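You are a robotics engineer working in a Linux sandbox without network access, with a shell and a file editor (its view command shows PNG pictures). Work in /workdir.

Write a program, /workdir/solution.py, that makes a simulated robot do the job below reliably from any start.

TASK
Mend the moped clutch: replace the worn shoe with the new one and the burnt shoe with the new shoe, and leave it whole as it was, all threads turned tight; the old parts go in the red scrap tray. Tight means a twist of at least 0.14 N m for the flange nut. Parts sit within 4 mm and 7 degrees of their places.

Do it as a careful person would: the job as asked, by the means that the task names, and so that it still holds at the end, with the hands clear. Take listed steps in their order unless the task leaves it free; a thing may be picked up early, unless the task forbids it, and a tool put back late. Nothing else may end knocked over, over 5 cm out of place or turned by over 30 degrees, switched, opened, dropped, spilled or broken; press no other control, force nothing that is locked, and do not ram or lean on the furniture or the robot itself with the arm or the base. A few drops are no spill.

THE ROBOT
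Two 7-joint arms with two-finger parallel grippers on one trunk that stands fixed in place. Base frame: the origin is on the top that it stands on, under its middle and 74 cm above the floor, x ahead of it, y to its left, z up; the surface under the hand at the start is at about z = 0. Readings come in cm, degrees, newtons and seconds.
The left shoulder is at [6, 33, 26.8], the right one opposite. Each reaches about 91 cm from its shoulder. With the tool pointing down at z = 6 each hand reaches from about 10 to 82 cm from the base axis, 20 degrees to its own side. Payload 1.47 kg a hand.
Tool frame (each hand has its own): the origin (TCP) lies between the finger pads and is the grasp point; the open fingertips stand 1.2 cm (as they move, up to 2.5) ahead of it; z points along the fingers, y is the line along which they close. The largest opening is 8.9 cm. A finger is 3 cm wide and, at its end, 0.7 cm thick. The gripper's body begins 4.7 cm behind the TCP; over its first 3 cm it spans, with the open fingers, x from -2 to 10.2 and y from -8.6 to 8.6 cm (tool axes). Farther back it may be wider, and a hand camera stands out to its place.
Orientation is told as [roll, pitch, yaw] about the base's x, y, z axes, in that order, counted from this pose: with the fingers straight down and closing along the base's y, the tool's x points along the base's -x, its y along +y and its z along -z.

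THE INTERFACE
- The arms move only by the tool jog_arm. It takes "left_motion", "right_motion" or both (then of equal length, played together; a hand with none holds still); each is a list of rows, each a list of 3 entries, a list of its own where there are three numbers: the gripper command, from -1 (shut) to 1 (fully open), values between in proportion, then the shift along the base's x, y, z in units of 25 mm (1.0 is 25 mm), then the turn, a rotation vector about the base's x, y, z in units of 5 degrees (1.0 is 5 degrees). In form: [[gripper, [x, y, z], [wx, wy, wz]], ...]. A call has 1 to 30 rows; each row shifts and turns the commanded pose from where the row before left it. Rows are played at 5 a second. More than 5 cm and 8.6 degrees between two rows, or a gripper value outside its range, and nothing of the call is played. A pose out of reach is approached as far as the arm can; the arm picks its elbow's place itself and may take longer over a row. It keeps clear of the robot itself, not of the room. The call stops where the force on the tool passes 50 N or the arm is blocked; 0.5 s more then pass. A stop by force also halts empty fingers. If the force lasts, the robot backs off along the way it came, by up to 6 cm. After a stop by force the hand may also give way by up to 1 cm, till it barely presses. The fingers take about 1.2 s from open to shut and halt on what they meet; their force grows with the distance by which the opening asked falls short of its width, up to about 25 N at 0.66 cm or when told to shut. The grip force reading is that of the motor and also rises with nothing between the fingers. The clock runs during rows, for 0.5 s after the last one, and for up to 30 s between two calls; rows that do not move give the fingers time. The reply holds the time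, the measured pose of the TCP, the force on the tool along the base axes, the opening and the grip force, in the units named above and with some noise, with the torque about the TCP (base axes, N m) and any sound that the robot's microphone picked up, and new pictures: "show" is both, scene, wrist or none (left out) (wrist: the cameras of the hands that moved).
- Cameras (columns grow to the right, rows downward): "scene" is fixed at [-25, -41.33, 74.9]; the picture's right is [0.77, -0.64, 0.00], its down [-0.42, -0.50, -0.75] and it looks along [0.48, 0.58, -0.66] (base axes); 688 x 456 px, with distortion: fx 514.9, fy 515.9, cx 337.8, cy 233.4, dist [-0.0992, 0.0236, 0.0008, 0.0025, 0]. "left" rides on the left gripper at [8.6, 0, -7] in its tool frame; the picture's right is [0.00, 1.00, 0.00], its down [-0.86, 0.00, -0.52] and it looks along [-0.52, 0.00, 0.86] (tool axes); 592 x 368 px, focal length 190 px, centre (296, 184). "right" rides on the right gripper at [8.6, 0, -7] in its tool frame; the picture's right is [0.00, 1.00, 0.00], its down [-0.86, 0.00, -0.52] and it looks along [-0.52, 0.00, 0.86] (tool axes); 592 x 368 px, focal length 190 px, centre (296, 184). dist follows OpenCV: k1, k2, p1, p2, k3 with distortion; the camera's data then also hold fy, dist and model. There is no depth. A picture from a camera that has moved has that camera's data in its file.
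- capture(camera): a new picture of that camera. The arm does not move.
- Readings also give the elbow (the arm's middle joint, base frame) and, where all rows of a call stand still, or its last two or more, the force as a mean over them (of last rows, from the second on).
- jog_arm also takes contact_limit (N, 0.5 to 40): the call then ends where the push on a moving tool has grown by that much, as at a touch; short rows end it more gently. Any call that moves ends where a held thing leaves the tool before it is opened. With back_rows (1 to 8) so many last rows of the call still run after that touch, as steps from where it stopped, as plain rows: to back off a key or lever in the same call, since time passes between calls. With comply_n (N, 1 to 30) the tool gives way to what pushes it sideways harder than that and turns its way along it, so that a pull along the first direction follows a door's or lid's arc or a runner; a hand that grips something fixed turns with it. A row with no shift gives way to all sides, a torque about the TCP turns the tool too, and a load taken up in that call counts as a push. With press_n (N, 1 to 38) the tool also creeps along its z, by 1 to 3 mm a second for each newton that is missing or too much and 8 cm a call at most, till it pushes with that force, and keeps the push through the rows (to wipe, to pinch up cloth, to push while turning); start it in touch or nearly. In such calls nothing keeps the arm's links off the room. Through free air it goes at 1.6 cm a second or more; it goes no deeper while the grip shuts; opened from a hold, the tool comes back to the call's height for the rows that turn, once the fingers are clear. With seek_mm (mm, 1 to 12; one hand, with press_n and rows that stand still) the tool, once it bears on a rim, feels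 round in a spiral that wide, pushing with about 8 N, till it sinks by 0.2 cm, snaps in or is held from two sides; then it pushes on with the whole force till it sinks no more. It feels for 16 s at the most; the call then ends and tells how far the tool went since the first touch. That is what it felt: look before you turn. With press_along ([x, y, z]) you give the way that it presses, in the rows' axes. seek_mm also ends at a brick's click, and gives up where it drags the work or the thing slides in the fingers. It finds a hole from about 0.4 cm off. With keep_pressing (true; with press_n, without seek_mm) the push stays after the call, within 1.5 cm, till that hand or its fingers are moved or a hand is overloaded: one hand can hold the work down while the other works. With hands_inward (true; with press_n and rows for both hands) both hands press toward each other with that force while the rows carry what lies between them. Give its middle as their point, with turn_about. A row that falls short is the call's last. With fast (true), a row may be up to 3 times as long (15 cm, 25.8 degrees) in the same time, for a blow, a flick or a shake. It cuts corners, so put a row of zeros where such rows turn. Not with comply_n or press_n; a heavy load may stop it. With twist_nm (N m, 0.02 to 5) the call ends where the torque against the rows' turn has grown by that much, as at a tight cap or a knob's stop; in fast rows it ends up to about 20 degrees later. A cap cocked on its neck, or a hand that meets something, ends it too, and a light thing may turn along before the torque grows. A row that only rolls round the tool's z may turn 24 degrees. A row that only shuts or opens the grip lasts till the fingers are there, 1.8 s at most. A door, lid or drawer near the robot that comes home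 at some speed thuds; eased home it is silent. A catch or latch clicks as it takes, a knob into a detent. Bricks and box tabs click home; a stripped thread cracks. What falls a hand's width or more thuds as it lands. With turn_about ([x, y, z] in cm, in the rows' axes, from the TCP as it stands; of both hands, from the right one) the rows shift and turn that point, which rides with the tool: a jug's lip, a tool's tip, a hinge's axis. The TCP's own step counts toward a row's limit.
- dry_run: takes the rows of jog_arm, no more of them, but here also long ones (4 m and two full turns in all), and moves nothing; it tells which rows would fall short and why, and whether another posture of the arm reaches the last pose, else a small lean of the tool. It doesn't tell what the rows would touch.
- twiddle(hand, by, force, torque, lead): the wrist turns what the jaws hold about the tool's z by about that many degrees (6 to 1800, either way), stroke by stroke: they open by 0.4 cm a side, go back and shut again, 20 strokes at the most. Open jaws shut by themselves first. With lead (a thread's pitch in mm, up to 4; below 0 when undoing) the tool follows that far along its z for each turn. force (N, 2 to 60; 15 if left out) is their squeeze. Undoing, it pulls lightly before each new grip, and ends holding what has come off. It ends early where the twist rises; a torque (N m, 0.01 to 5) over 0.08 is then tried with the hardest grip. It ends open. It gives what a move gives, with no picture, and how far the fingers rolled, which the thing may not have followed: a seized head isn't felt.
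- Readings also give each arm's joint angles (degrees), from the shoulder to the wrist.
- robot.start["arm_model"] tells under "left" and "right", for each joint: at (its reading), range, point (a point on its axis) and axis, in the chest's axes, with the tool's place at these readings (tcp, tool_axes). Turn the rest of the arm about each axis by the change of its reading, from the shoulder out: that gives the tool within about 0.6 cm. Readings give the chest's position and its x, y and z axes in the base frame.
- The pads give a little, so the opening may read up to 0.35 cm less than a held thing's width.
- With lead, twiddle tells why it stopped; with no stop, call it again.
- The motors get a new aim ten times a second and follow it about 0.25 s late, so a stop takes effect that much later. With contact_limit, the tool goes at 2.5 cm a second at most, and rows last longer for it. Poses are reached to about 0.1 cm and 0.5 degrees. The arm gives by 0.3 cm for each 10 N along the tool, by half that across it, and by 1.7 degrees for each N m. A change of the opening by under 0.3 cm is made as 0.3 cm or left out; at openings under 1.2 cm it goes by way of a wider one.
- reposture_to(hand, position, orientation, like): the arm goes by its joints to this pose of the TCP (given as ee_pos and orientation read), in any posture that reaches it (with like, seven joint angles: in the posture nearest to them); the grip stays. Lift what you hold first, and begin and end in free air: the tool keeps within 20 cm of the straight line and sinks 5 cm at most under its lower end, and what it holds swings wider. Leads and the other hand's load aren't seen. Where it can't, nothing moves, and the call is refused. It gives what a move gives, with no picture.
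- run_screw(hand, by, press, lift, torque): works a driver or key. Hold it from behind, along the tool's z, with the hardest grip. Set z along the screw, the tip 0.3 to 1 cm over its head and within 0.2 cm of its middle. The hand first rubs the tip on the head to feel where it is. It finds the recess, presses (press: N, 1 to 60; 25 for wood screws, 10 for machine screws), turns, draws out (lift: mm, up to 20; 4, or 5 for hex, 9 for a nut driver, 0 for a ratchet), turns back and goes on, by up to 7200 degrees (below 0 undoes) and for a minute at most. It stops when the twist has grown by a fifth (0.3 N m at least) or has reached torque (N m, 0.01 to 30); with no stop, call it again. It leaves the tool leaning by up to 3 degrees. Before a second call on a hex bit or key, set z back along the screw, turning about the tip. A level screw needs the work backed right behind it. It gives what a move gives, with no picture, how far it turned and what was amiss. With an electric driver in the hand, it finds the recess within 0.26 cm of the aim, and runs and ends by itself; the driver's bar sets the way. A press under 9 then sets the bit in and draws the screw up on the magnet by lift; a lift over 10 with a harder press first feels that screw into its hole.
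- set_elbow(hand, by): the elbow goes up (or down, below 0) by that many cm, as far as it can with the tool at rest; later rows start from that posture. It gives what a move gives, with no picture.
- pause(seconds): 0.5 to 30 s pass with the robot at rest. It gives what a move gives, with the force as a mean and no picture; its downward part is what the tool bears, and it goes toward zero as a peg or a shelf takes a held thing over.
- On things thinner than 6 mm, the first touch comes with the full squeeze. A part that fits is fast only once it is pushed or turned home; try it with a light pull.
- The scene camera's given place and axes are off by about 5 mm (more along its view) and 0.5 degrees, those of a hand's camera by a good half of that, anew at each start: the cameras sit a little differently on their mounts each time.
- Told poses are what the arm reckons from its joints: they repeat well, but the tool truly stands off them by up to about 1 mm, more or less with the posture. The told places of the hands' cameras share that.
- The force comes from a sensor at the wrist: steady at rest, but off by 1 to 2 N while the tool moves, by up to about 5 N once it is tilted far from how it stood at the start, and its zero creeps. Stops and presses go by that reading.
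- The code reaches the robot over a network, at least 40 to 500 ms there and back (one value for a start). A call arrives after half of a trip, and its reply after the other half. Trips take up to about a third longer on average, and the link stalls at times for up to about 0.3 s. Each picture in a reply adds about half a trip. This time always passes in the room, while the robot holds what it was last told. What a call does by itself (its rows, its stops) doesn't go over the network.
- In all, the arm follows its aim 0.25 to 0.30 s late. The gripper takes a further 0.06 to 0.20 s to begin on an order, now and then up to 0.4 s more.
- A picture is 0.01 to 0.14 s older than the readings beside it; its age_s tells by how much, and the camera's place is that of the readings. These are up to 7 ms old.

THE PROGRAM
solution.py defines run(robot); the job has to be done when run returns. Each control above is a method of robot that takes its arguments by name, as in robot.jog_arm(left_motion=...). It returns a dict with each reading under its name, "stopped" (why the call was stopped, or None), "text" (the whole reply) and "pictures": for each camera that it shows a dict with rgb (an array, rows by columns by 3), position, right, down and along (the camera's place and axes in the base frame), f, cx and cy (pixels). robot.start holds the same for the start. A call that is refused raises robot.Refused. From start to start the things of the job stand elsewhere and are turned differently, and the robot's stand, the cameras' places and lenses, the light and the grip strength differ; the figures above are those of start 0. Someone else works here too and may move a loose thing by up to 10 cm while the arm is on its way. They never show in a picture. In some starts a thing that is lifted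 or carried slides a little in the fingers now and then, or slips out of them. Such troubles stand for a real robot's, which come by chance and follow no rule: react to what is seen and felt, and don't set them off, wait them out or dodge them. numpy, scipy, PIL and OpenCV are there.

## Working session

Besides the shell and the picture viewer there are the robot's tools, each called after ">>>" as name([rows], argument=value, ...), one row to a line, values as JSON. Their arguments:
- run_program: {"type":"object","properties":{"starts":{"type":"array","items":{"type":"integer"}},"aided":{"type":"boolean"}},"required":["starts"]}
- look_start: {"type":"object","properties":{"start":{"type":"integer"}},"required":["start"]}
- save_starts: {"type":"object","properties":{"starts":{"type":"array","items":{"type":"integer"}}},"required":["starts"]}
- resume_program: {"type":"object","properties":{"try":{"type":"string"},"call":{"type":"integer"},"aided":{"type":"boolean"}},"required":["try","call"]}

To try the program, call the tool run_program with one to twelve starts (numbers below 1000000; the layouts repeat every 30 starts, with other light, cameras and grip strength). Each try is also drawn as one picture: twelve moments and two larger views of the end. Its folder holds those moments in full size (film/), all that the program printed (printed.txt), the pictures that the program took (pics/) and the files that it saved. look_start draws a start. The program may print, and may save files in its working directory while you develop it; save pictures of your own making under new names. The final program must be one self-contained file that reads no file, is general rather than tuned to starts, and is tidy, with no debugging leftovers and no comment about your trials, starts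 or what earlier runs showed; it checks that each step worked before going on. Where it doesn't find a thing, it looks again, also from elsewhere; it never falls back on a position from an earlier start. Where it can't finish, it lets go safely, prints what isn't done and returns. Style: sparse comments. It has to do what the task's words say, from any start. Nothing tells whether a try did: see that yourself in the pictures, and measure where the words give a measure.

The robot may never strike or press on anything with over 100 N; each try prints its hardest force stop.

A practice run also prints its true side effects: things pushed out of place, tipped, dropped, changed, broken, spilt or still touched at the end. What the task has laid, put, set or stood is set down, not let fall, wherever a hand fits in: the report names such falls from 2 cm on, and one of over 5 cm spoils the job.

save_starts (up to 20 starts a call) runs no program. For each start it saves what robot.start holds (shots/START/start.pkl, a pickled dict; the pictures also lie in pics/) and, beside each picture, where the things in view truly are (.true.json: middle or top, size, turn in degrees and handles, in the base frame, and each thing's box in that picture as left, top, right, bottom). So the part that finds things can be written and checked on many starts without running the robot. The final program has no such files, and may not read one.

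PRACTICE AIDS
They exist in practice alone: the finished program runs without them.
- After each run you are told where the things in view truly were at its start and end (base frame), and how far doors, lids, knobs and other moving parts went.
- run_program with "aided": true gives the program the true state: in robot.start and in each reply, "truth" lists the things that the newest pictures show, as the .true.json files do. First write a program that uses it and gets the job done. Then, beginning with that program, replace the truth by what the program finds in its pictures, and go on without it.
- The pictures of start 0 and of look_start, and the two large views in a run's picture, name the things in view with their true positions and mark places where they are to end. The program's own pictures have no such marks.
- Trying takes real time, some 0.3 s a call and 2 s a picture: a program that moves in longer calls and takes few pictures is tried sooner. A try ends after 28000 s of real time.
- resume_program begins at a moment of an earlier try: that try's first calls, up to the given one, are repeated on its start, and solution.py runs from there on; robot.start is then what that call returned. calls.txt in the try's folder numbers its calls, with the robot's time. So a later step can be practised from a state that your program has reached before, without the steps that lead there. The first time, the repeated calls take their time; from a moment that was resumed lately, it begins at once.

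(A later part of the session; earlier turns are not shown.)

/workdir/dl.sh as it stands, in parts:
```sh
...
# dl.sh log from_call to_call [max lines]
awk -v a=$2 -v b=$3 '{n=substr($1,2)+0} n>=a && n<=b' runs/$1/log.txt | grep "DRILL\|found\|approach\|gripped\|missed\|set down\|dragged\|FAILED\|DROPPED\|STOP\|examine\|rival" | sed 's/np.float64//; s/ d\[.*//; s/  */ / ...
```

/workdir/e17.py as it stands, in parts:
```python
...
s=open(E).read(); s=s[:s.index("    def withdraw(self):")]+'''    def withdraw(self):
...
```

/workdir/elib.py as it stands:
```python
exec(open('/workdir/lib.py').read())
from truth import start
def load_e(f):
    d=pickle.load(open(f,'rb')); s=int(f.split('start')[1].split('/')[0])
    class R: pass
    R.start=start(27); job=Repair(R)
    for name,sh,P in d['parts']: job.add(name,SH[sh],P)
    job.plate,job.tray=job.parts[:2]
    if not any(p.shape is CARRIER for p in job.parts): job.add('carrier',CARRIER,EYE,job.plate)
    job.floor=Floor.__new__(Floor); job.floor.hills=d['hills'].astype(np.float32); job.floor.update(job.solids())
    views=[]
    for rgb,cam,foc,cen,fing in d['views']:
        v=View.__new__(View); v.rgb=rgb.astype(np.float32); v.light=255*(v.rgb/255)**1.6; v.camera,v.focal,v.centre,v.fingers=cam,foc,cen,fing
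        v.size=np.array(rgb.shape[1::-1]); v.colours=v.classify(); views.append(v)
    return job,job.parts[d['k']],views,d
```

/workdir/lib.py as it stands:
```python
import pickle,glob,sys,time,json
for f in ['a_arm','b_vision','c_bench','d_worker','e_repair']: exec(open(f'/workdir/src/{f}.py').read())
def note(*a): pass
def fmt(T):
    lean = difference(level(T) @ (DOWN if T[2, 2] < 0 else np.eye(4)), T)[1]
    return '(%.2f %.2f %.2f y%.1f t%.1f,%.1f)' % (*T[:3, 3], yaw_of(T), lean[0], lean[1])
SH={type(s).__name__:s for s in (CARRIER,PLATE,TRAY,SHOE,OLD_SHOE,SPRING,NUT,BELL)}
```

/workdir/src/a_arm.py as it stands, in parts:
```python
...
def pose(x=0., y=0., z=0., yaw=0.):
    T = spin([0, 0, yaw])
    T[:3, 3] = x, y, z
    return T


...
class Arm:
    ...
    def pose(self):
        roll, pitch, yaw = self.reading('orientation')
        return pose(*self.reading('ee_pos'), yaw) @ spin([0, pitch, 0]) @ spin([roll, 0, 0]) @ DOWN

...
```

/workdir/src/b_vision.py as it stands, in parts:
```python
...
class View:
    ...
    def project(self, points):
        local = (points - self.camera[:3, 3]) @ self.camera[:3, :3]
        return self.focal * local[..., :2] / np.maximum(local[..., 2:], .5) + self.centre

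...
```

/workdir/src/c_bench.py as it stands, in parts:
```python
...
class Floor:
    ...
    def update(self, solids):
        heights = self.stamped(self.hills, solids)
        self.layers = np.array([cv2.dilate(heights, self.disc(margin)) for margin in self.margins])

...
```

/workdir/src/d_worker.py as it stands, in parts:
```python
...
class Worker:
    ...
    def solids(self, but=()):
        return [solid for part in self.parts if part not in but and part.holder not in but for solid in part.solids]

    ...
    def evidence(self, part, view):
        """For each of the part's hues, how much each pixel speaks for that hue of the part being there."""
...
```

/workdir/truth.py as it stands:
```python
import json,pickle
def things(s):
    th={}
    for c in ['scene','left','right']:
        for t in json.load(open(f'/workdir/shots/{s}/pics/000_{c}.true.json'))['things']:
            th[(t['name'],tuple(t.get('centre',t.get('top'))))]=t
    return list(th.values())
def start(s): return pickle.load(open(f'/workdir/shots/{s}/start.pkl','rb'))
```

>>> run_program(starts=[0,7,10,14,19,23], aided=true)

```text
start 0: the program ran to its end; ended at 1703 s after 988 calls; force stops 1, the hardest at 68 N; side effects: none; picture: runs/040_start0/film.png
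truly, at the start (base frame, cm): new shoe middle [13.9, 17.9, 1.4], turned -110.0 degrees; new shoe middle [26.7, 22.9, 1.4], turned -31.0 degrees; blue shoe spring middle [14.3, 0.3, 5.9], turned 175.0 degrees; clutch bell middle [14.5, 3.0, 6.1], turned -90.0 degrees; flange nut middle [14.5, 3.0, 9.3], turned -90.0 degrees; worn shoe middle [16.4, 2.8, 4.9], turned -90.0 degrees; burnt shoe middle [12.6, 3.2, 4.9], turned 90.0 degrees; red scrap tray top [15.5, -16.5, 0.4], turned -90.0 degrees; clutch leaflet middle [46.2, 2.8, 13.3], turned -91.0 degrees; red scrap tray middle [15.5, -16.5, 1.3], turned -90.0 degrees; red plug cap middle [26.4, 43.8, 3.4], turned -90.0 degrees; long head nut middle [21.0, 40.6, 2.1], turned -90.0 degrees
truly, at the end (base frame, cm): new shoe middle [16.4, 2.9, 4.9], turned -90.0 degrees; new shoe middle [26.7, 22.9, 1.4], turned -31.0 degrees; blue shoe spring middle [27.9, 3.9, 0.5], turned 115.0 degrees; blue shoe spring middle [30.0, 12.1, 0.5], turned -95.0 degrees; clutch bell middle [38.0, 33.9, 2.5], turned -90.0 degrees; flange nut middle [24.0, 14.0, 0.7], turned -60.0 degrees; worn shoe middle [21.0, -14.3, 1.8], turned 85.0 degrees; burnt shoe middle [12.0, -14.8, 1.8], turned 56.0 degrees; red scrap tray top [15.9, -15.1, 0.4], turned -85.0 degrees; red scrap tray middle [15.9, -15.1, 1.3], turned -85.0 degrees; clutch leaflet middle [46.2, 2.8, 13.3], turned -91.0 degrees
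FAILED Mishap('the burnt shoe could not be picked up')

start 7: the program ran to its end; ended at 1255 s after 588 calls; force stops 0; side effects: none; picture: runs/040_start7/film.png
truly, at the start (base frame, cm): new shoe middle [0.4, 20.4, 1.4], turned -164.0 degrees; new shoe middle [22.1, 28.4, 1.4], turned 166.0 degrees; clutch bell middle [14.5, 8.0, 6.1], turned -90.0 degrees; flange nut middle [14.5, 8.0, 9.3], turned -90.0 degrees; worn shoe middle [16.4, 7.8, 4.9], turned -90.0 degrees; burnt shoe middle [12.6, 8.2, 4.9], turned 90.0 degrees; red scrap tray top [15.5, -11.5, 0.4], turned -90.0 degrees; clutch leaflet middle [47.3, 1.8, 13.3], turned -91.0 degrees; red plug cap middle [26.4, 48.8, 3.4], turned -90.0 degrees; new spark plug middle [26.4, 56.6, 4.7], turned -90.0 degrees; engine leaflet middle [46.4, 74.0, 13.3], turned -90.0 degrees; long head nut middle [21.0, 50.0, 2.1], turned -90.0 degrees; long head nut middle [21.0, 54.4, 2.1], turned -90.0 degrees; long head nut middle [21.0, 45.6, 2.1], turned -90.0 degrees; long head nut middle [21.0, 58.8, 2.1], turned -90.0 degrees; wooden peg board middle [18.8, 52.2, 1.2], turned -90.0 degrees
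truly, at the end (base frame, cm): new shoe middle [12.6, 8.1, 4.9], turned 91.0 degrees; new shoe middle [16.5, 7.8, 4.9], turned -91.0 degrees; blue shoe spring middle [14.7, 10.6, 5.9], turned 175.0 degrees; blue shoe spring middle [14.3, 5.2, 5.9], turned 175.0 degrees; clutch bell middle [14.5, 8.0, 6.1], turned 30.0 degrees; flange nut middle [14.5, 8.0, 9.3], turned -157.0 degrees; worn shoe middle [19.8, -12.4, 1.8], turned 90.0 degrees; burnt shoe middle [13.6, -10.3, 1.8], turned 75.0 degrees; red scrap tray top [15.5, -11.5, 0.4], turned -90.0 degrees; red scrap tray middle [15.5, -11.5, 1.3], turned -90.0 degrees; clutch leaflet middle [47.3, 1.8, 13.3], turned -91.0 degrees; hollow dowel middle [10.6, 45.6, 1.6], turned -90.0 degrees
END

start 10: the program ran to its end; ended at 701 s after 371 calls; force stops 0; side effects: none; picture: runs/040_start10/film.png
truly, at the start (base frame, cm): new shoe middle [48.0, 17.9, 1.4], turned -173.0 degrees; new shoe middle [16.7, 15.3, 1.4], turned -124.0 degrees; blue shoe spring middle [29.7, -4.3, 5.9], turned 175.0 degrees; blue shoe spring middle [29.3, -9.7, 5.9], turned 175.0 degrees; clutch bell middle [29.5, -7.0, 6.1], turned -90.0 degrees; flange nut middle [29.5, -7.0, 9.3], turned -90.0 degrees; worn shoe middle [31.4, -7.2, 4.9], turned -90.0 degrees; burnt shoe middle [27.6, -6.8, 4.9], turned 90.0 degrees; red scrap tray top [30.5, -26.5, 0.4], turned -90.0 degrees; clutch leaflet middle [59.2, -13.1, 13.3], turned -93.0 degrees; red scrap tray middle [30.5, -26.5, 1.3], turned -90.0 degrees; red plug cap middle [41.4, 33.8, 3.4], turned -90.0 degrees; long head nut middle [36.0, 30.6, 2.1], turned -90.0 degrees
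truly, at the end (base frame, cm): new shoe middle [31.5, -7.1, 4.9], turned -90.0 degrees; new shoe middle [16.7, 15.3, 1.4], turned -124.0 degrees; blue shoe spring middle [23.9, 6.0, 0.5], turned 175.0 degrees; blue shoe spring middle [42.1, -5.8, 0.5], turned 84.0 degrees; clutch bell middle [14.1, -10.1, 2.5], turned -90.0 degrees; flange nut middle [36.1, 6.0, 0.7], turned -90.0 degrees; worn shoe middle [34.9, -21.1, 3.3], turned -102.0 degrees; burnt shoe middle [26.0, -5.4, 4.9], turned 60.0 degrees; red scrap tray top [30.5, -26.5, 0.4], turned -90.0 degrees; red scrap tray middle [30.5, -26.5, 1.3], turned -90.0 degrees; hollow dowel middle [25.6, 30.6, 1.6], turned -90.0 degrees; clutch leaflet middle [59.2, -13.1, 13.3], turned -93.0 degrees; thick washer middle [30.8, 30.6, 2.1], turned -90.0 degrees; long head nut middle [36.0, 30.6, 2.1], turned -90.0 degrees; long head nut middle [36.0, 35.0, 2.1], turned -90.0 degrees; red plug cap middle [41.4, 33.8, 3.4], turned -90.0 degrees
FAILED Mishap('the burnt shoe could not be gripped')

start 14: the program ran to its end; ended at 1696 s after 1025 calls; force stops 0; side effects: clutch worn1 is still touched; picture: runs/040_start14/film.png
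truly, at the start (base frame, cm): new shoe middle [34.4, 18.6, 1.4], turned 91.0 degrees; new shoe middle [20.8, 19.0, 1.4], turned -10.0 degrees; blue shoe spring middle [29.7, 5.7, 5.9], turned 175.0 degrees; blue shoe spring middle [29.3, 0.3, 5.9], turned 175.0 degrees; clutch bell middle [29.5, 3.0, 6.1], turned -90.0 degrees; flange nut middle [29.5, 3.0, 9.3], turned -90.0 degrees; worn shoe middle [31.4, 2.8, 4.9], turned -90.0 degrees; burnt shoe middle [27.6, 3.2, 4.9], turned 90.0 degrees; red scrap tray top [30.5, -16.5, 0.4], turned -90.0 degrees; clutch leaflet middle [61.6, 9.8, 13.3], turned -86.0 degrees; long head nut middle [36.0, 40.6, 2.1], turned -90.0 degrees; red plug cap middle [41.4, 43.8, 3.4], turned -90.0 degrees; thick washer middle [30.8, 40.6, 2.1], turned -90.0 degrees; red scrap tray middle [30.5, -16.5, 1.3], turned -90.0 degrees; long head nut middle [36.0, 45.0, 2.1], turned -90.0 degrees; hollow dowel middle [25.6, 40.6, 1.6], turned -90.0 degrees
truly, at the end (base frame, cm): new shoe middle [31.5, 2.8, 4.9], turned -91.0 degrees; new shoe middle [20.8, 19.0, 1.4], turned -10.0 degrees; blue shoe spring middle [16.0, 2.0, 0.5], turned 175.0 degrees; blue shoe spring middle [15.7, 9.8, 0.5], turned 176.0 degrees; clutch bell middle [44.0, 0.1, 2.5], turned -90.0 degrees; flange nut middle [41.9, 10.0, 0.7], turned -91.0 degrees; worn shoe middle [31.4, -13.7, 1.8], turned -112.0 degrees; burnt shoe middle [29.2, -17.2, 6.2], turned -31.0 degrees; red scrap tray middle [30.5, -16.5, 1.3], turned -90.0 degrees; clutch leaflet middle [61.6, 9.8, 13.3], turned -86.0 degrees
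FAILED Mishap('the burnt shoe could not be laid in the tray')

start 19: the program ran to its end; ended at 871 s after 383 calls; force stops 0; side effects: none; picture: runs/040_start19/film.png
truly, at the start (base frame, cm): new shoe middle [18.6, 23.3, 1.4], turned -120.0 degrees; new shoe middle [16.1, 8.0, 1.4], turned 126.0 degrees; blue shoe spring middle [29.7, 5.7, 5.9], turned 175.0 degrees; blue shoe spring middle [29.3, 0.3, 5.9], turned 175.0 degrees; clutch bell middle [29.5, 3.0, 6.1], turned -90.0 degrees; flange nut middle [29.5, 3.0, 9.3], turned -90.0 degrees; worn shoe middle [31.4, 2.8, 4.9], turned -90.0 degrees; burnt shoe middle [27.6, 3.2, 4.9], turned 90.0 degrees; red scrap tray top [30.5, -16.5, 0.4], turned -90.0 degrees; red scrap tray middle [30.5, -16.5, 1.3], turned -90.0 degrees; clutch leaflet middle [57.8, -3.8, 13.3], turned -105.0 degrees; long head nut middle [36.0, 40.6, 2.1], turned -90.0 degrees; red plug cap middle [41.4, 43.8, 3.4], turned -90.0 degrees; thick washer middle [30.8, 40.6, 2.1], turned -90.0 degrees; long head nut middle [36.0, 45.0, 2.1], turned -90.0 degrees; hollow dowel middle [25.6, 40.6, 1.6], turned -90.0 degrees
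truly, at the end (base frame, cm): new shoe middle [27.6, 3.1, 4.9], turned 90.0 degrees; new shoe middle [31.5, 2.9, 4.9], turned -90.0 degrees; blue shoe spring middle [29.8, 5.7, 5.9], turned 176.0 degrees; blue shoe spring middle [29.3, 0.2, 5.9], turned -4.0 degrees; clutch bell middle [29.5, 3.0, 6.1], turned -90.0 degrees; flange nut middle [29.5, 3.0, 9.3], turned -94.0 degrees; worn shoe middle [34.8, -17.2, 1.8], turned 90.0 degrees; burnt shoe middle [28.8, -16.2, 1.8], turned 91.0 degrees; red scrap tray top [30.5, -16.5, 0.4], turned -90.0 degrees; red scrap tray middle [30.5, -16.5, 1.3], turned -90.0 degrees; clutch leaflet middle [57.8, -3.8, 13.3], turned -105.0 degrees; thick washer middle [30.8, 40.6, 2.1], turned -90.0 degrees; long head nut middle [36.0, 40.6, 2.1], turned -90.0 degrees
END

start 23: the program ran to its end; ended at 3291 s after 1716 calls; force stops 0; side effects: none; picture: runs/040_start23/film.png
truly, at the start (base frame, cm): new shoe middle [6.1, 17.9, 1.4], turned -115.0 degrees; new shoe middle [41.2, 26.2, 1.4], turned -91.0 degrees; blue shoe spring middle [29.3, 0.3, 5.9], turned 175.0 degrees; clutch bell middle [29.5, 3.0, 6.1], turned -90.0 degrees; flange nut middle [29.5, 3.0, 9.3], turned -90.0 degrees; worn shoe middle [31.4, 2.8, 4.9], turned -90.0 degrees; burnt shoe middle [27.6, 3.2, 4.9], turned 90.0 degrees; red scrap tray top [30.5, -16.5, 0.4], turned -90.0 degrees; red scrap tray middle [30.5, -16.5, 1.3], turned -90.0 degrees; clutch leaflet middle [59.7, 2.8, 13.3], turned -88.0 degrees; long head nut middle [36.0, 40.6, 2.1], turned -90.0 degrees; thick washer middle [30.8, 40.6, 2.1], turned -90.0 degrees; red plug cap middle [41.4, 43.8, 3.4], turned -90.0 degrees
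truly, at the end (base frame, cm): new shoe middle [27.6, 3.1, 4.9], turned 91.0 degrees; new shoe middle [31.4, 2.9, 4.9], turned -90.0 degrees; blue shoe spring middle [29.7, 5.6, 5.9], turned 176.0 degrees; blue shoe spring middle [29.3, 0.2, 5.9], turned 177.0 degrees; clutch bell middle [29.5, 3.0, 6.1], turned -150.0 degrees; flange nut middle [30.0, 15.7, 0.7], turned -60.0 degrees; worn shoe middle [34.9, -17.2, 1.8], turned 90.0 degrees; burnt shoe middle [28.8, -16.2, 1.8], turned 90.0 degrees; red scrap tray top [30.5, -16.5, 0.4], turned -90.0 degrees; hollow dowel middle [25.6, 45.0, 1.6], turned -90.0 degrees; red plug cap middle [41.4, 43.8, 3.4], turned -90.0 degrees; clutch leaflet middle [59.7, 2.8, 13.3], turned -88.0 degrees; wooden peg board middle [33.8, 47.2, 1.2], turned -90.0 degrees; red scrap tray middle [30.5, -16.5, 1.3], turned -90.0 degrees; hollow dowel middle [25.6, 49.4, 1.6], turned -90.0 degrees; new spark plug middle [41.4, 51.6, 4.7], turned -90.0 degrees
FAILED Mishap('the nut does not go into its place')
```

```bash
cd /workdir; for s in 0 7 10 14 19 23; do echo "-- $s"; grep "INJECT\|DROPPED\|MISHAP\|FAILED\|STOP" runs/040_start$s/log.txt | cut -c1-130 | head -24; done
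```

```text
-- 0
[118 352]    STOP stopped in row 10 (left hand): the force on the tool passed its limit  [18.15, -7.76, 5.35] 2.53
[118 352] MISHAP Mishap('the arm was stopped (stopped in row 10 (left hand): the force on the tool passed its limit at 68 N (the r
[255 522] INJECT burnt shoe 3
[255 533] DROPPED burnt shoe (11.93 -18.12 4.33 y15.3 t-0.7,-2.3) 0.0
[635 1107] MISHAP Mishap('the burnt shoe could not be picked up')
[988 1703] MISHAP Mishap('the burnt shoe could not be picked up')
[988 1703] FAILED Mishap('the burnt shoe could not be picked up') [('run', 1805), ('persist', 1688), ('remove_shoe', 1608), ('fetc
-- 7
[69 260] INJECT bell 5
[69 264] DROPPED bell (27.29 6.01 3.40 y7.4 t0.2,0.0) 0.0
[147 402] INJECT new shoe 1
[147 406] DROPPED new shoe (25.34 28.37 3.33 y163.8 t0.1,-0.2) 0.0
[253 593] INJECT new shoe 2
[253 597] DROPPED new shoe (25.85 -18.54 3.68 y-163.8 t0.4,0.1) 0.0
[360 780]    STOP stopped in row 7 (left hand): the held thing left the tool; the comman [23.72, 17.83, 6.01] 0.0
[360 780] DROPPED spring (25.24 16.69 3.29 y-36.9 t-0.1,0.1) 0.0
[513 994] INJECT nut 4
[513 998] DROPPED nut (24.30 9.25 5.62 y-156.0 t0.0,-0.1) 0.0
-- 10
[123 340] INJECT worn shoe 6
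[123 345] DROPPED worn shoe (29.91 -24.64 3.68 y-73.9 t0.2,-0.1) 0.0
[348 675] MISHAP Mishap('the burnt shoe could not be gripped')
[371 701] MISHAP Mishap('the burnt shoe could not be gripped')
[371 701] FAILED Mishap('the burnt shoe could not be gripped') [('run', 1805), ('persist', 1688), ('remove_shoe', 1608), ('fetch',
-- 14
[125 352] INJECT worn shoe 6
[125 357] DROPPED worn shoe (29.93 -15.37 3.66 y-77.3 t0.3,-0.1) 0.0
[467 874] MISHAP Mishap('the worn shoe could not be picked up')
[817 1406] INJECT new shoe 8
[817 1411] DROPPED new shoe (34.94 13.57 3.24 y24.1 t0.0,0.0) 0.0
[924 1564] INJECT burnt shoe 3
[924 1569] DROPPED burnt shoe (18.69 6.36 3.26 y13.0 t0.1,0.0) 0.0
[996 1662] MISHAP Mishap('the burnt shoe could not be laid in the tray')
[1025 1696] MISHAP Mishap('the burnt shoe could not be laid in the tray')
[1025 1696] FAILED Mishap('the burnt shoe could not be laid in the tray') [('run', 1805), ('persist', 1688), ('remove_shoe', 1613)
-- 19
[93 290] INJECT spring 7
[93 294] DROPPED spring (38.69 -2.06 3.34 y124.7 t-0.1,0.3) 0.0
-- 23
[133 432] INJECT new shoe 7
[133 440] DROPPED new shoe (39.84 10.98 3.31 y-118.0 t-0.1,0.1) 0.0
[228 634] INJECT new shoe 3
[228 640] DROPPED new shoe (9.29 18.39 3.29 y-91.2 t-0.3,0.1) 0.0
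[388 935] INJECT spring 6
[388 940] DROPPED spring (28.58 -0.87 7.25 y174.6 t-0.2,0.0) 0.0
[722 1656] INJECT bell 1
[722 1660] DROPPED bell (28.18 24.95 3.37 y6.1 t0.1,0.2) 0.0
[867 1902] INJECT nut 3
[867 1907] DROPPED nut (31.76 12.68 7.16 y-167.1 t-0.1,0.4) 0.0
[1320 2668] MISHAP Mishap('the nut does not go into its place')
[1716 3291] MISHAP Mishap('the nut does not go into its place')
[1716 3291] FAILED Mishap('the nut does not go into its place') [('run', 1805), ('persist', 1688), ('fit_nut', 1664), ('bring_home
```

```bash
cd /workdir; L(){ awk -v a=$2 -v b=$3 '{n=substr($1,2)+0} n>=a && n<=b' runs/040_start$1/log.txt | grep -v "   path\|    at \|short:" | sed 's/np.float64//; s/  */ /g' | cut -c1-${5:-150} | head -${4:-30}; }; L 0 105 125 14 190; echo ...; grep "^\[11[5-8] " runs/040_start0/log.txt | cut -c1-220; echo; L 0 245 340 22; echo; L 23 867 1010 40
```

```text
[107 335] swung True -0.11 0.47 (20.84 1.76 8.23 y21.3 t-0.2,-0.1) (20.81 1.78 8.07 y21.3 t0.0,0.0) [ 0.2 0.1 -0.6]
[111 339] approach worn shoe 23.4 3 3.0 (19.50 -0.89 6.27 y40.0 t0.0,0.0)
[112 339] refit clutch ok n89 0.93 d[-0.01 0.03 -0.01] r[ 0. 0. -0.]
[112 339] refit worn shoe ok n90 0.71 d[-0.02 0.04 -0.04] r[0. 0. 1.]
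[115 347] gripped worn shoe 3.0 -0.05 [-0.4 -0.7 0.7]
[118 352] STOP stopped in row 10 (left hand): the force on the tool passed its limit [18.15, -7.76, 5.35] 2.53
[118 352] MISHAP Mishap('the arm was stopped (stopped in row 10 (left hand): the force on the tool passed its limit at 68 N (the readings are from after the stop); the commanded pose is now 
[122 357] held worn shoe BAD n37 0.52 d[-0.03 -0.17 0.14] r[ 0.1 2.3 -0.3]
[122 357] held worn shoe BAD n28 0.41 d[ 0.17 -0.09 -0.14] r[-0.1 7.3 4.3]
[122 357] held worn shoe BAD n31 0.40 d[-0.17 0.12 0.26] r[ 0.3 -12.6 0.1]
[122 357] held worn shoe BAD n28 0.39 d[ 0.09 -0.09 0.35] r[ 0.4 -2.7 1.7]
[122 357] held worn shoe BAD n28 0.40 d[-0.05 0.06 0.41] r[ 0.1 8.4 -2.4]
[122 357] held worn shoe BAD n34 0.46 d[-0.01 0. 0.64] r[-0.2 -9. 2.5]
[122 357] held worn shoe BAD n30 0.43 d[ 0.52 -0.05 -0.15] r[ 0.4 -0.9 -0.6]
...
[115 347] gripped worn shoe 3.0 -0.05 [-0.4 -0.7  0.7]
[117 349]    path 14 8 7 7 6 6 6 6 6 6 6 6 6 6 7
[118 352]    STOP stopped in row 10 (left hand): the force on the tool passed its limit  [18.15, -7.76, 5.35] 2.53
[118 352] MISHAP Mishap('the arm was stopped (stopped in row 10 (left hand): the force on the tool passed its limit at 68 N (the readings are from after the stop); the commanded pose is now the measured one)')

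[255 522] INJECT burnt shoe 3
[255 533] DROPPED burnt shoe (11.93 -18.12 4.33 y15.3 t-0.7,-2.3) 0.0
[265 544] reposture [ 25. -0. 0. 106. 0. 74. -155.] [ 49. -23. -21. 127. 8. 102. -149.] None
[289 566] found burnt shoe 0.5 [ 21.13 -12.81 3.31] yaw -29 tilt 45 TRUE ([11.8, -16.0, 2.8], 48.0, 17)
[304 591] found burnt shoe 0.52 [ 19.74 -13.18 1.4 ] yaw -31 tilt 0 TRUE ([11.8, -16.0, 2.8], 48.0, 17)
[306 603] approach burnt shoe 206.49 1419 0 (19.41 -12.83 4.68 y120.0 t0.0,0.0)
[309 612] dragged burnt shoe [ 3.9 -2.25 0. ] False (19.41 -12.83 4.68 y120.0 t0.0,0.0) (23.39 -15.13 4.70 y120.1 t-0.1,0.2) None
[322 626] found burnt shoe 0.94 [ 20.49 -13.87 2.01] yaw -91 tilt 147 TRUE ([11.8, -16.0, 2.8], 48.0, 17)
[335 639] found burnt shoe 0.9 [ 19.81 -13.11 1.72] yaw -27 tilt 3 TRUE ([11.8, -16.0, 2.8], 48.0, 17)
[337 648] approach burnt shoe 210.38 458 0 (20.05 -12.98 4.86 y180.0 t0.0,15.0)
[340 657] dragged burnt shoe [ 3.03 -1.75 0. ] True (20.05 -12.98 4.86 y180.0 t0.0,15.0) (23.16 -14.67 3.08 y179.9 t0.0,14.9) None

[867 1902] INJECT nut 3
[867 1907] DROPPED nut (31.76 12.68 7.16 y-167.1 t-0.1,0.4) 0.0
[881 1927] found nut 0.72 [29.47 15.19 0.97] yaw -166 tilt 102 TRUE ([29.3, 15.2, 1.0], 17.0, 101)
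[884 1937] reposture [ 60. -34. -20. 147. -12. 62. -120.] [ 60. -27. -21. 148. -11. 58. -120.] None
[885 1938] reposture [ 38. -27. 0. 148. 0. 58. -130.] [ 39. -26. -1. 148. -0. 58. -129.] None
[900 1958] found nut 0.81 [29.47 15.19 1.01] yaw 118 tilt 95 TRUE ([29.3, 15.2, 1.0], 17.0, 101)
[903 1969] reposture [ 12. -41. 21. 161. 16. 56. 112.] [ 7. -35. 27. 162. 19. 51. 110.] None
[904 1970] reposture [ 32. -35. 0. 162. 0. 51. 125.] [ 29. -32. 3. 163. 2. 49. 124.] None
[906 1977] approach nut 42.14 74 2.0 (29.34 15.87 2.83 y100.4 t0.0,-0.0)
[909 1985] gripped nut 2.16 0.02 [ 0.6 -0.7 -0.1]
[913 1992] reposture [ 50. -22. -16. 163. -10. 37. -36.] [ 51. -20. -16. 164. -10. 36. -36.] None
[914 1994] reposture [ 36. -20. 0. 164. 0. 36. -43.] [ 36. -20. 0. 164. 0. 36. -44.] None
[918 2005] set down nut 0.08 (40.05 18.17 1.71 y-1.9 t28.1,-9.5) (40.59 19.72 2.41 y70.7 t-61.6,21.6)
[926 2019] reposture [ 87. 46. -62. 126. 18. 86. -63.] [ 48. -19. 3. 124. 1. 74. -1.] None
[927 2021] reposture [ 52. -19. 0. 124. 0. 74. 0.] [ 48. -19. 3. 124. 1. 74. -1.] None
[939 2041] found nut 0.78 [39.93 16.79 0.97] yaw 169 tilt 102 TRUE ([39.8, 16.8, 1.0], -7.0, 101)
[954 2066] found nut 0.83 [39.94 16.84 0.97] yaw 167 tilt 102 TRUE ([39.8, 16.8, 1.0], -7.0, 101)
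[956 2080] approach nut 26.29 96 2.0 (39.94 16.84 2.79 y76.9 t0.0,0.0)
[959 2088] gripped nut 2.16 0.03 [ 0.9 -0.6 -0.3]
[963 2096] reposture [ 39. -3. -13. 148. -1. 35. -77.] [ 35. -3. -10. 148. -1. 35. -77.] None
[964 2097] reposture [ 25. -3. 0. 148. 0. 35. -78.] [ 35. -3. -10. 148. -1. 35. -77.] None
[968 2109] set down nut 0.11 (16.12 12.23 1.13 y-43.1 t26.9,-25.3) (16.99 13.17 2.44 y46.9 t-47.6,44.4)
[977 2127] reposture [ 9. -98. 34. 154. 38. 113. 89.] [ -6. -82. 50. 156. 50. 98. 79.] None
[978 2129] reposture [ 29. -82. 25. 156. 25. 98. 104.] [ 15. -64. 41. 159. 37. 80. 95.] None
[979 2131] reposture [ 64. -64. 0. 159. 0. 80. 130.] [ 57. -48. 6. 162. 5. 66. 125.] None
[988 2145] found nut 1.14 [16.91 12.74 0.65] yaw 81 tilt 0 TRUE ([16.8, 12.7, 0.7], -71.0, 0)
[991 2154] reposture [ 92. -68. -22. 158. -20. 84. -110.] [ 94. -53. -26. 160. -22. 71. -109.] None
[992 2156] reposture [ 64. -53. 0. 160. 0. 71. -130.] [ 64. -48. -0. 161. -0. 66. -130.] None
[1007 2176] found nut 1.19 [16.91 12.72 0.65] yaw -159 tilt 0 TRUE ([16.8, 12.7, 0.7], -71.0, 0)
[1010 2186] reposture [ 33. -58. 24. 166. 21. 68. 107.] [ 24. -48. 34. 168. 29. 59. 101.] None
```

```bash
cd /workdir; L(){ awk -v a=$2 -v b=$3 '{n=substr($1,2)+0} n>=a && n<=b' runs/040_start$1/log.txt | grep -v "   path\|    at \|short:" | sed 's/np.float64//; s/  */ /g' | cut -c1-${5:-150} | head -${4:-30}; }; L 10 120 260 20; echo ...; L 10 300 350 22; echo; L 14 120 260 20; echo ...; L 14 920 1000 20
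```

```text
[123 340] INJECT worn shoe 6
[123 345] DROPPED worn shoe (29.91 -24.64 3.68 y-73.9 t0.2,-0.1) 0.0
[137 362] found worn shoe 1.16 [ 34.4 -27.03 1.4 ] yaw -31 tilt 0 TRUE ([33.1, -22.1, 3.1], -90.0, 18)
[139 375] approach worn shoe 53.12 12 3.0 (31.58 -25.08 3.17 y-168.4 t5.2,-25.5)
[140 375] refit worn shoe BAD n43 0.33 d[-0.11 0.15 -0. ] r[-0. -0. 0.1]
[153 389] found worn shoe 1.16 [ 35.23 -27.09 1.6 ] yaw -93 tilt 157 TRUE ([33.1, -22.1, 3.1], -90.0, 18)
[166 406] found worn shoe 1.14 [ 34.89 -26.07 1.4 ] yaw -48 tilt 0 TRUE ([33.1, -22.1, 3.1], -90.0, 18)
[168 414] approach worn shoe 72.45 7 3.0 (34.47 -23.56 3.17 y175.5 t2.1,25.9)
[169 414] refit worn shoe BAD n47 0.39 d[ 0.16 -0.04 -0.01] r[0. 0. 3.1]
[182 428] found worn shoe 1.15 [ 35.18 -27.32 1.6 ] yaw -92 tilt 157 TRUE ([33.1, -22.1, 3.1], -90.0, 18)
[195 446] found worn shoe 1.05 [ 36.05 -24.9 1.24] yaw 77 tilt 163 TRUE ([33.1, -22.1, 3.1], -90.0, 18)
[197 457] approach worn shoe 84.59 34 2.75 (35.05 -24.10 3.55 y71.8 t5.2,15.9)
[199 461] missed worn shoe 4.05 1.05
[214 481] found worn shoe 1.15 [ 35.69 -26.9 1.24] yaw -95 tilt 163 TRUE ([33.1, -22.1, 3.1], -91.0, 18)
[228 498] found worn shoe 0.94 [ 36.02 -24.04 3.13] yaw 13 tilt 90 TRUE ([33.1, -22.1, 3.1], -91.0, 18)
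[230 506] approach worn shoe 32.12 215 2.75 (34.82 -21.03 5.57 y-167.1 t-11.0,-2.5)
[233 510] missed worn shoe 4.05 1.94
[248 526] found worn shoe 1.11 [ 35.49 -26.45 1.6 ] yaw -101 tilt 157 TRUE ([33.3, -22.4, 3.1], -91.0, 18)
...
[306 619] swung True 43.63 0.49 (32.33 -4.43 8.21 y66.0 t-0.1,0.5) (32.31 -4.38 8.02 y66.2 t0.0,0.0) [-1.8 -3.8 -0.9]
[314 629] refit clutch ok n248 1.00 d[-0.02 0.03 0.06] r[0. 0. 0.]
[314 629] refit new shoe ok n322 0.96 d[ 0.02 -0.01 0.03] r[-0.3 -0.6 0.1]
[314 629] sits new shoe (0.01 0.03 0.03 y-0.1 t0.6,-0.3)
[314 629] refit new shoe ok n323 0.96 d[-0.02 0.01 0.05] r[ 0. 0. -0.]
[314 629] new shoe (0.00 0.01 0.05 y-0.1 t0.0,0.0)
[314 629] ===== 9 scrapping the burnt shoe real 724
[317 630] refit clutch ok n86 0.85 d[-0.03 0.08 0.06] r[ 0. 0. -0.]
[317 630] refit burnt shoe ok n90 0.91 d[-0.03 -0.08 -0.05] r[-0.2 -1.5 -1. ]
[321 640] lag 2.51 (23.80 -6.62 8.63 y31.2 t-0.2,0.1) [ 55. 6. 11. 135. -2. 38. -82.]
[324 643] swung True 1.0 0.0 (23.13 -5.41 8.38 y21.1 t0.1,0.1) (23.21 -5.51 8.13 y21.2 t0.0,0.0) [ 0.4 0.3 -0.5]
[328 652] approach burnt shoe 24.16 3 3.0 (24.54 -2.83 6.33 y-140.2 t0.0,0.0)
[329 652] refit clutch ok n91 0.97 d[ 0.01 -0.13 -0.08] r[ 0. 0. -0.1]
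[329 652] refit burnt shoe BAD n44 0.34 d[-0. -0.04 0.01] r[0. 0. 2.1]
[332 657] missed burnt shoe 4.08 1.55
[336 660] approach burnt shoe 4.16 3 3.0 (24.55 -2.95 6.25 y-140.2 t0.0,0.0)
[337 660] refit clutch ok n89 0.97 d[ 0.01 -0. -0.02] r[0. 0. 0.]
[337 660] refit burnt shoe BAD n40 0.31 d[-0.01 -0.01 -0.01] r[0. 0. 1.6]
[339 665] missed burnt shoe 4.08 1.54
[343 668] approach burnt shoe 4.16 3 3.0 (24.56 -2.96 6.23 y-140.2 t0.0,0.0)
[344 668] refit clutch ok n95 0.98 d[-0. -0. -0.01] r[0. 0. 0.]
[344 668] refit burnt shoe BAD n44 0.34 d[ 0.02 -0.04 0.01] r[0. 0. 2.1]

[121 350] gripped worn shoe 3.0 -0.01 [-1.8 -0.6 0.4]
[125 352] INJECT worn shoe 6
[125 357] DROPPED worn shoe (29.93 -15.37 3.66 y-77.3 t0.3,-0.1) 0.0
[139 375] found worn shoe 1.2 [ 34.98 -16.59 1.6 ] yaw -92 tilt 157 TRUE ([31.4, -13.3, 2.9], -108.0, 19)
[154 393] found worn shoe 1.14 [ 34.75 -15.61 1.4 ] yaw -44 tilt 0 TRUE ([31.4, -13.3, 2.9], -108.0, 19)
[157 403] reposture [ 75. 28. -22. 105. 11. 56. 120.] [ 75. 23. -21. 106. 10. 53. 121.] None
[158 404] reposture [ 57. 23. 0. 106. 0. 53. 128.] [ 58. 21. -1. 106. 0. 53. 128.] None
[160 408] approach worn shoe 60.44 6 3.0 (36.16 -14.38 3.17 y143.0 t15.6,20.8)
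[161 408] refit worn shoe BAD n59 0.48 d[0.23 0. 0.01] r[-0. 0. -2.]
[174 425] found worn shoe 1.2 [ 35.01 -16.42 1.6 ] yaw -89 tilt 157 TRUE ([31.4, -13.3, 2.9], -108.0, 19)
[177 433] reposture [ 43. 27. 22. 96. -10. 65. -124.] [ 41. 22. 23. 96. -9. 64. -124.] None
[178 434] reposture [ 61. 22. 0. 96. 0. 64. -130.] [ 59. 21. 3. 97. -1. 63. -130.] None
[193 448] found worn shoe 1.07 [ 35.02 -16.34 1.6 ] yaw -88 tilt 157 TRUE ([31.4, -13.3, 2.9], -108.0, 19)
[196 457] reposture [ 76. 28. -22. 105. 12. 56. 120.] [ 76. 22. -22. 106. 10. 54. 120.] None
[197 459] reposture [ 56. 22. 0. 106. 0. 54. 128.] [ 58. 21. -1. 106. 1. 53. 127.] None
[199 461] approach worn shoe 75.77 176 2.4 (32.22 -13.60 4.89 y-158.5 t5.4,2.1)
[201 465] missed worn shoe 3.7 1.38
[216 482] found worn shoe 1.22 [ 34.83 -15.66 1.4 ] yaw -48 tilt 0 TRUE ([31.4, -13.4, 2.9], -109.0, 18)
[219 490] reposture [ 44. 26. 21. 96. -9. 65. -124.] [ 42. 22. 23. 96. -9. 64. -124.] None
[220 491] reposture [ 61. 22. 0. 96. 0. 64. -130.] [ 58. 21. 3. 96. -1. 63. -129.] None
...
[920 1562] gripped burnt shoe 3.0 -0.01 [1.2 2.6 2.1]
[924 1564] INJECT burnt shoe 3
[924 1569] DROPPED burnt shoe (18.69 6.36 3.26 y13.0 t0.1,0.0) 0.0
[932 1576] reposture [ 41. -44. 21. 152. 15. 68. 117.] [ 36. -37. 26. 153. 17. 62. 115.] None
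[933 1578] reposture [ 65. -37. 0. 153. 0. 62. 130.] [ 61. -33. 3. 153. 2. 60. 128.] None
[942 1588] found burnt shoe 1.02 [20.71 9.29 2.21] yaw 41 tilt 15 TRUE ([20.6, 9.3, 2.2], 41.0, 15)
[945 1596] reposture [ 90. -48. -23. 151. -17. 70. -115.] [ 91. -36. -25. 153. -16. 62. -116.] None
[946 1598] reposture [ 64. -36. 0. 153. 0. 62. -130.] [ 64. -33. -0. 154. 0. 60. -130.] None
[961 1611] found burnt shoe 0.96 [20.69 9.3 2.18] yaw 41 tilt 16 TRUE ([20.6, 9.3, 2.2], 41.0, 15)
[964 1622] reposture [ 31. -47. 21. 164. 18. 60. 111.] [ 28. -40. 25. 165. 20. 53. 110.] None
[965 1623] reposture [ 52. -40. 0. 165. 0. 53. 125.] [ 49. -36. 2. 166. 2. 51. 124.] None
[967 1628] approach burnt shoe 32.98 191 2.75 (17.96 6.82 3.15 y91.6 t0.2,-6.9)
[970 1636] gripped burnt shoe 2.61 -0.07 [ 0.2 -0.1 0.3]
[974 1642] refit scrap tray ok n30 1.00 d[ 0.19 -0.04 0. ] r[0. 0. 0.2]
[979 1647] refit scrap tray ok n31 1.00 d[-0.03 -0.01 0. ] r[0. 0. 0.]
[984 1651] refit scrap tray ok n30 1.00 d[0. 0.01 0. ] r[ 0. 0. -0.]
[989 1655] refit scrap tray ok n31 1.00 d[-0.03 -0. 0. ] r[ 0. 0. -0.]
[994 1659] refit scrap tray ok n30 1.00 d[-0. -0.01 0. ] r[0. 0. 0.1]
[996 1662] MISHAP Mishap('the burnt shoe could not be laid in the tray')
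[1000 1667] refit scrap tray ok n30 1.00 d[-0. 0.02 0. ] r[ 0. 0. -0.]
```

```bash
cd /workdir; cat > t20.py <<'EOF'
exec(open('/workdir/elib.py').read())
rows=[]
for f in sys.argv[1:]:
    job,part,views,d=load_e('runs/%s.pkl'%f); job.floor.update(job.solids(but=[part])); ims=[]
    for v in views[:2]:
        ev=job.evidence(part,v)[0]; c=v.project(job.tray.pose[:3,3]); w=130
        im=cv2.getRectSubPix(v.rgb[:,:,::-1].astype(np.uint8),(2*w,2*w),tuple(map(float,c)))
        e=cv2.getRectSubPix(np.dstack([(127+127*ev).astype(np.uint8)]*3),(2*w,2*w),tuple(map(float,c)))
        ims+=[im,e]
    rows.append(np.hstack(ims))
cv2.imwrite('v/m.png',np.vstack(rows))
EOF
python t20.py 040_start10/e137 040_start14/e139 040_start0/e289; sed -n 116,119p runs/040_start0/calls.txt | cut -c1-300; ls runs/040_start0/pics | sed -n 18,30p | tr '\n' ' '
```

```text
116 349.2 s jog_arm
117 349.7 s dry_run
118 352.2 s jog_arm
119 354.0 s jog_arm
026_left.png 035_left.json 035_left.png 038_left.json 038_left.png 042_left.json 042_left.png 050_left.json 050_left.png 071_left.json 071_left.png 086_left.json 086_left.png 
```

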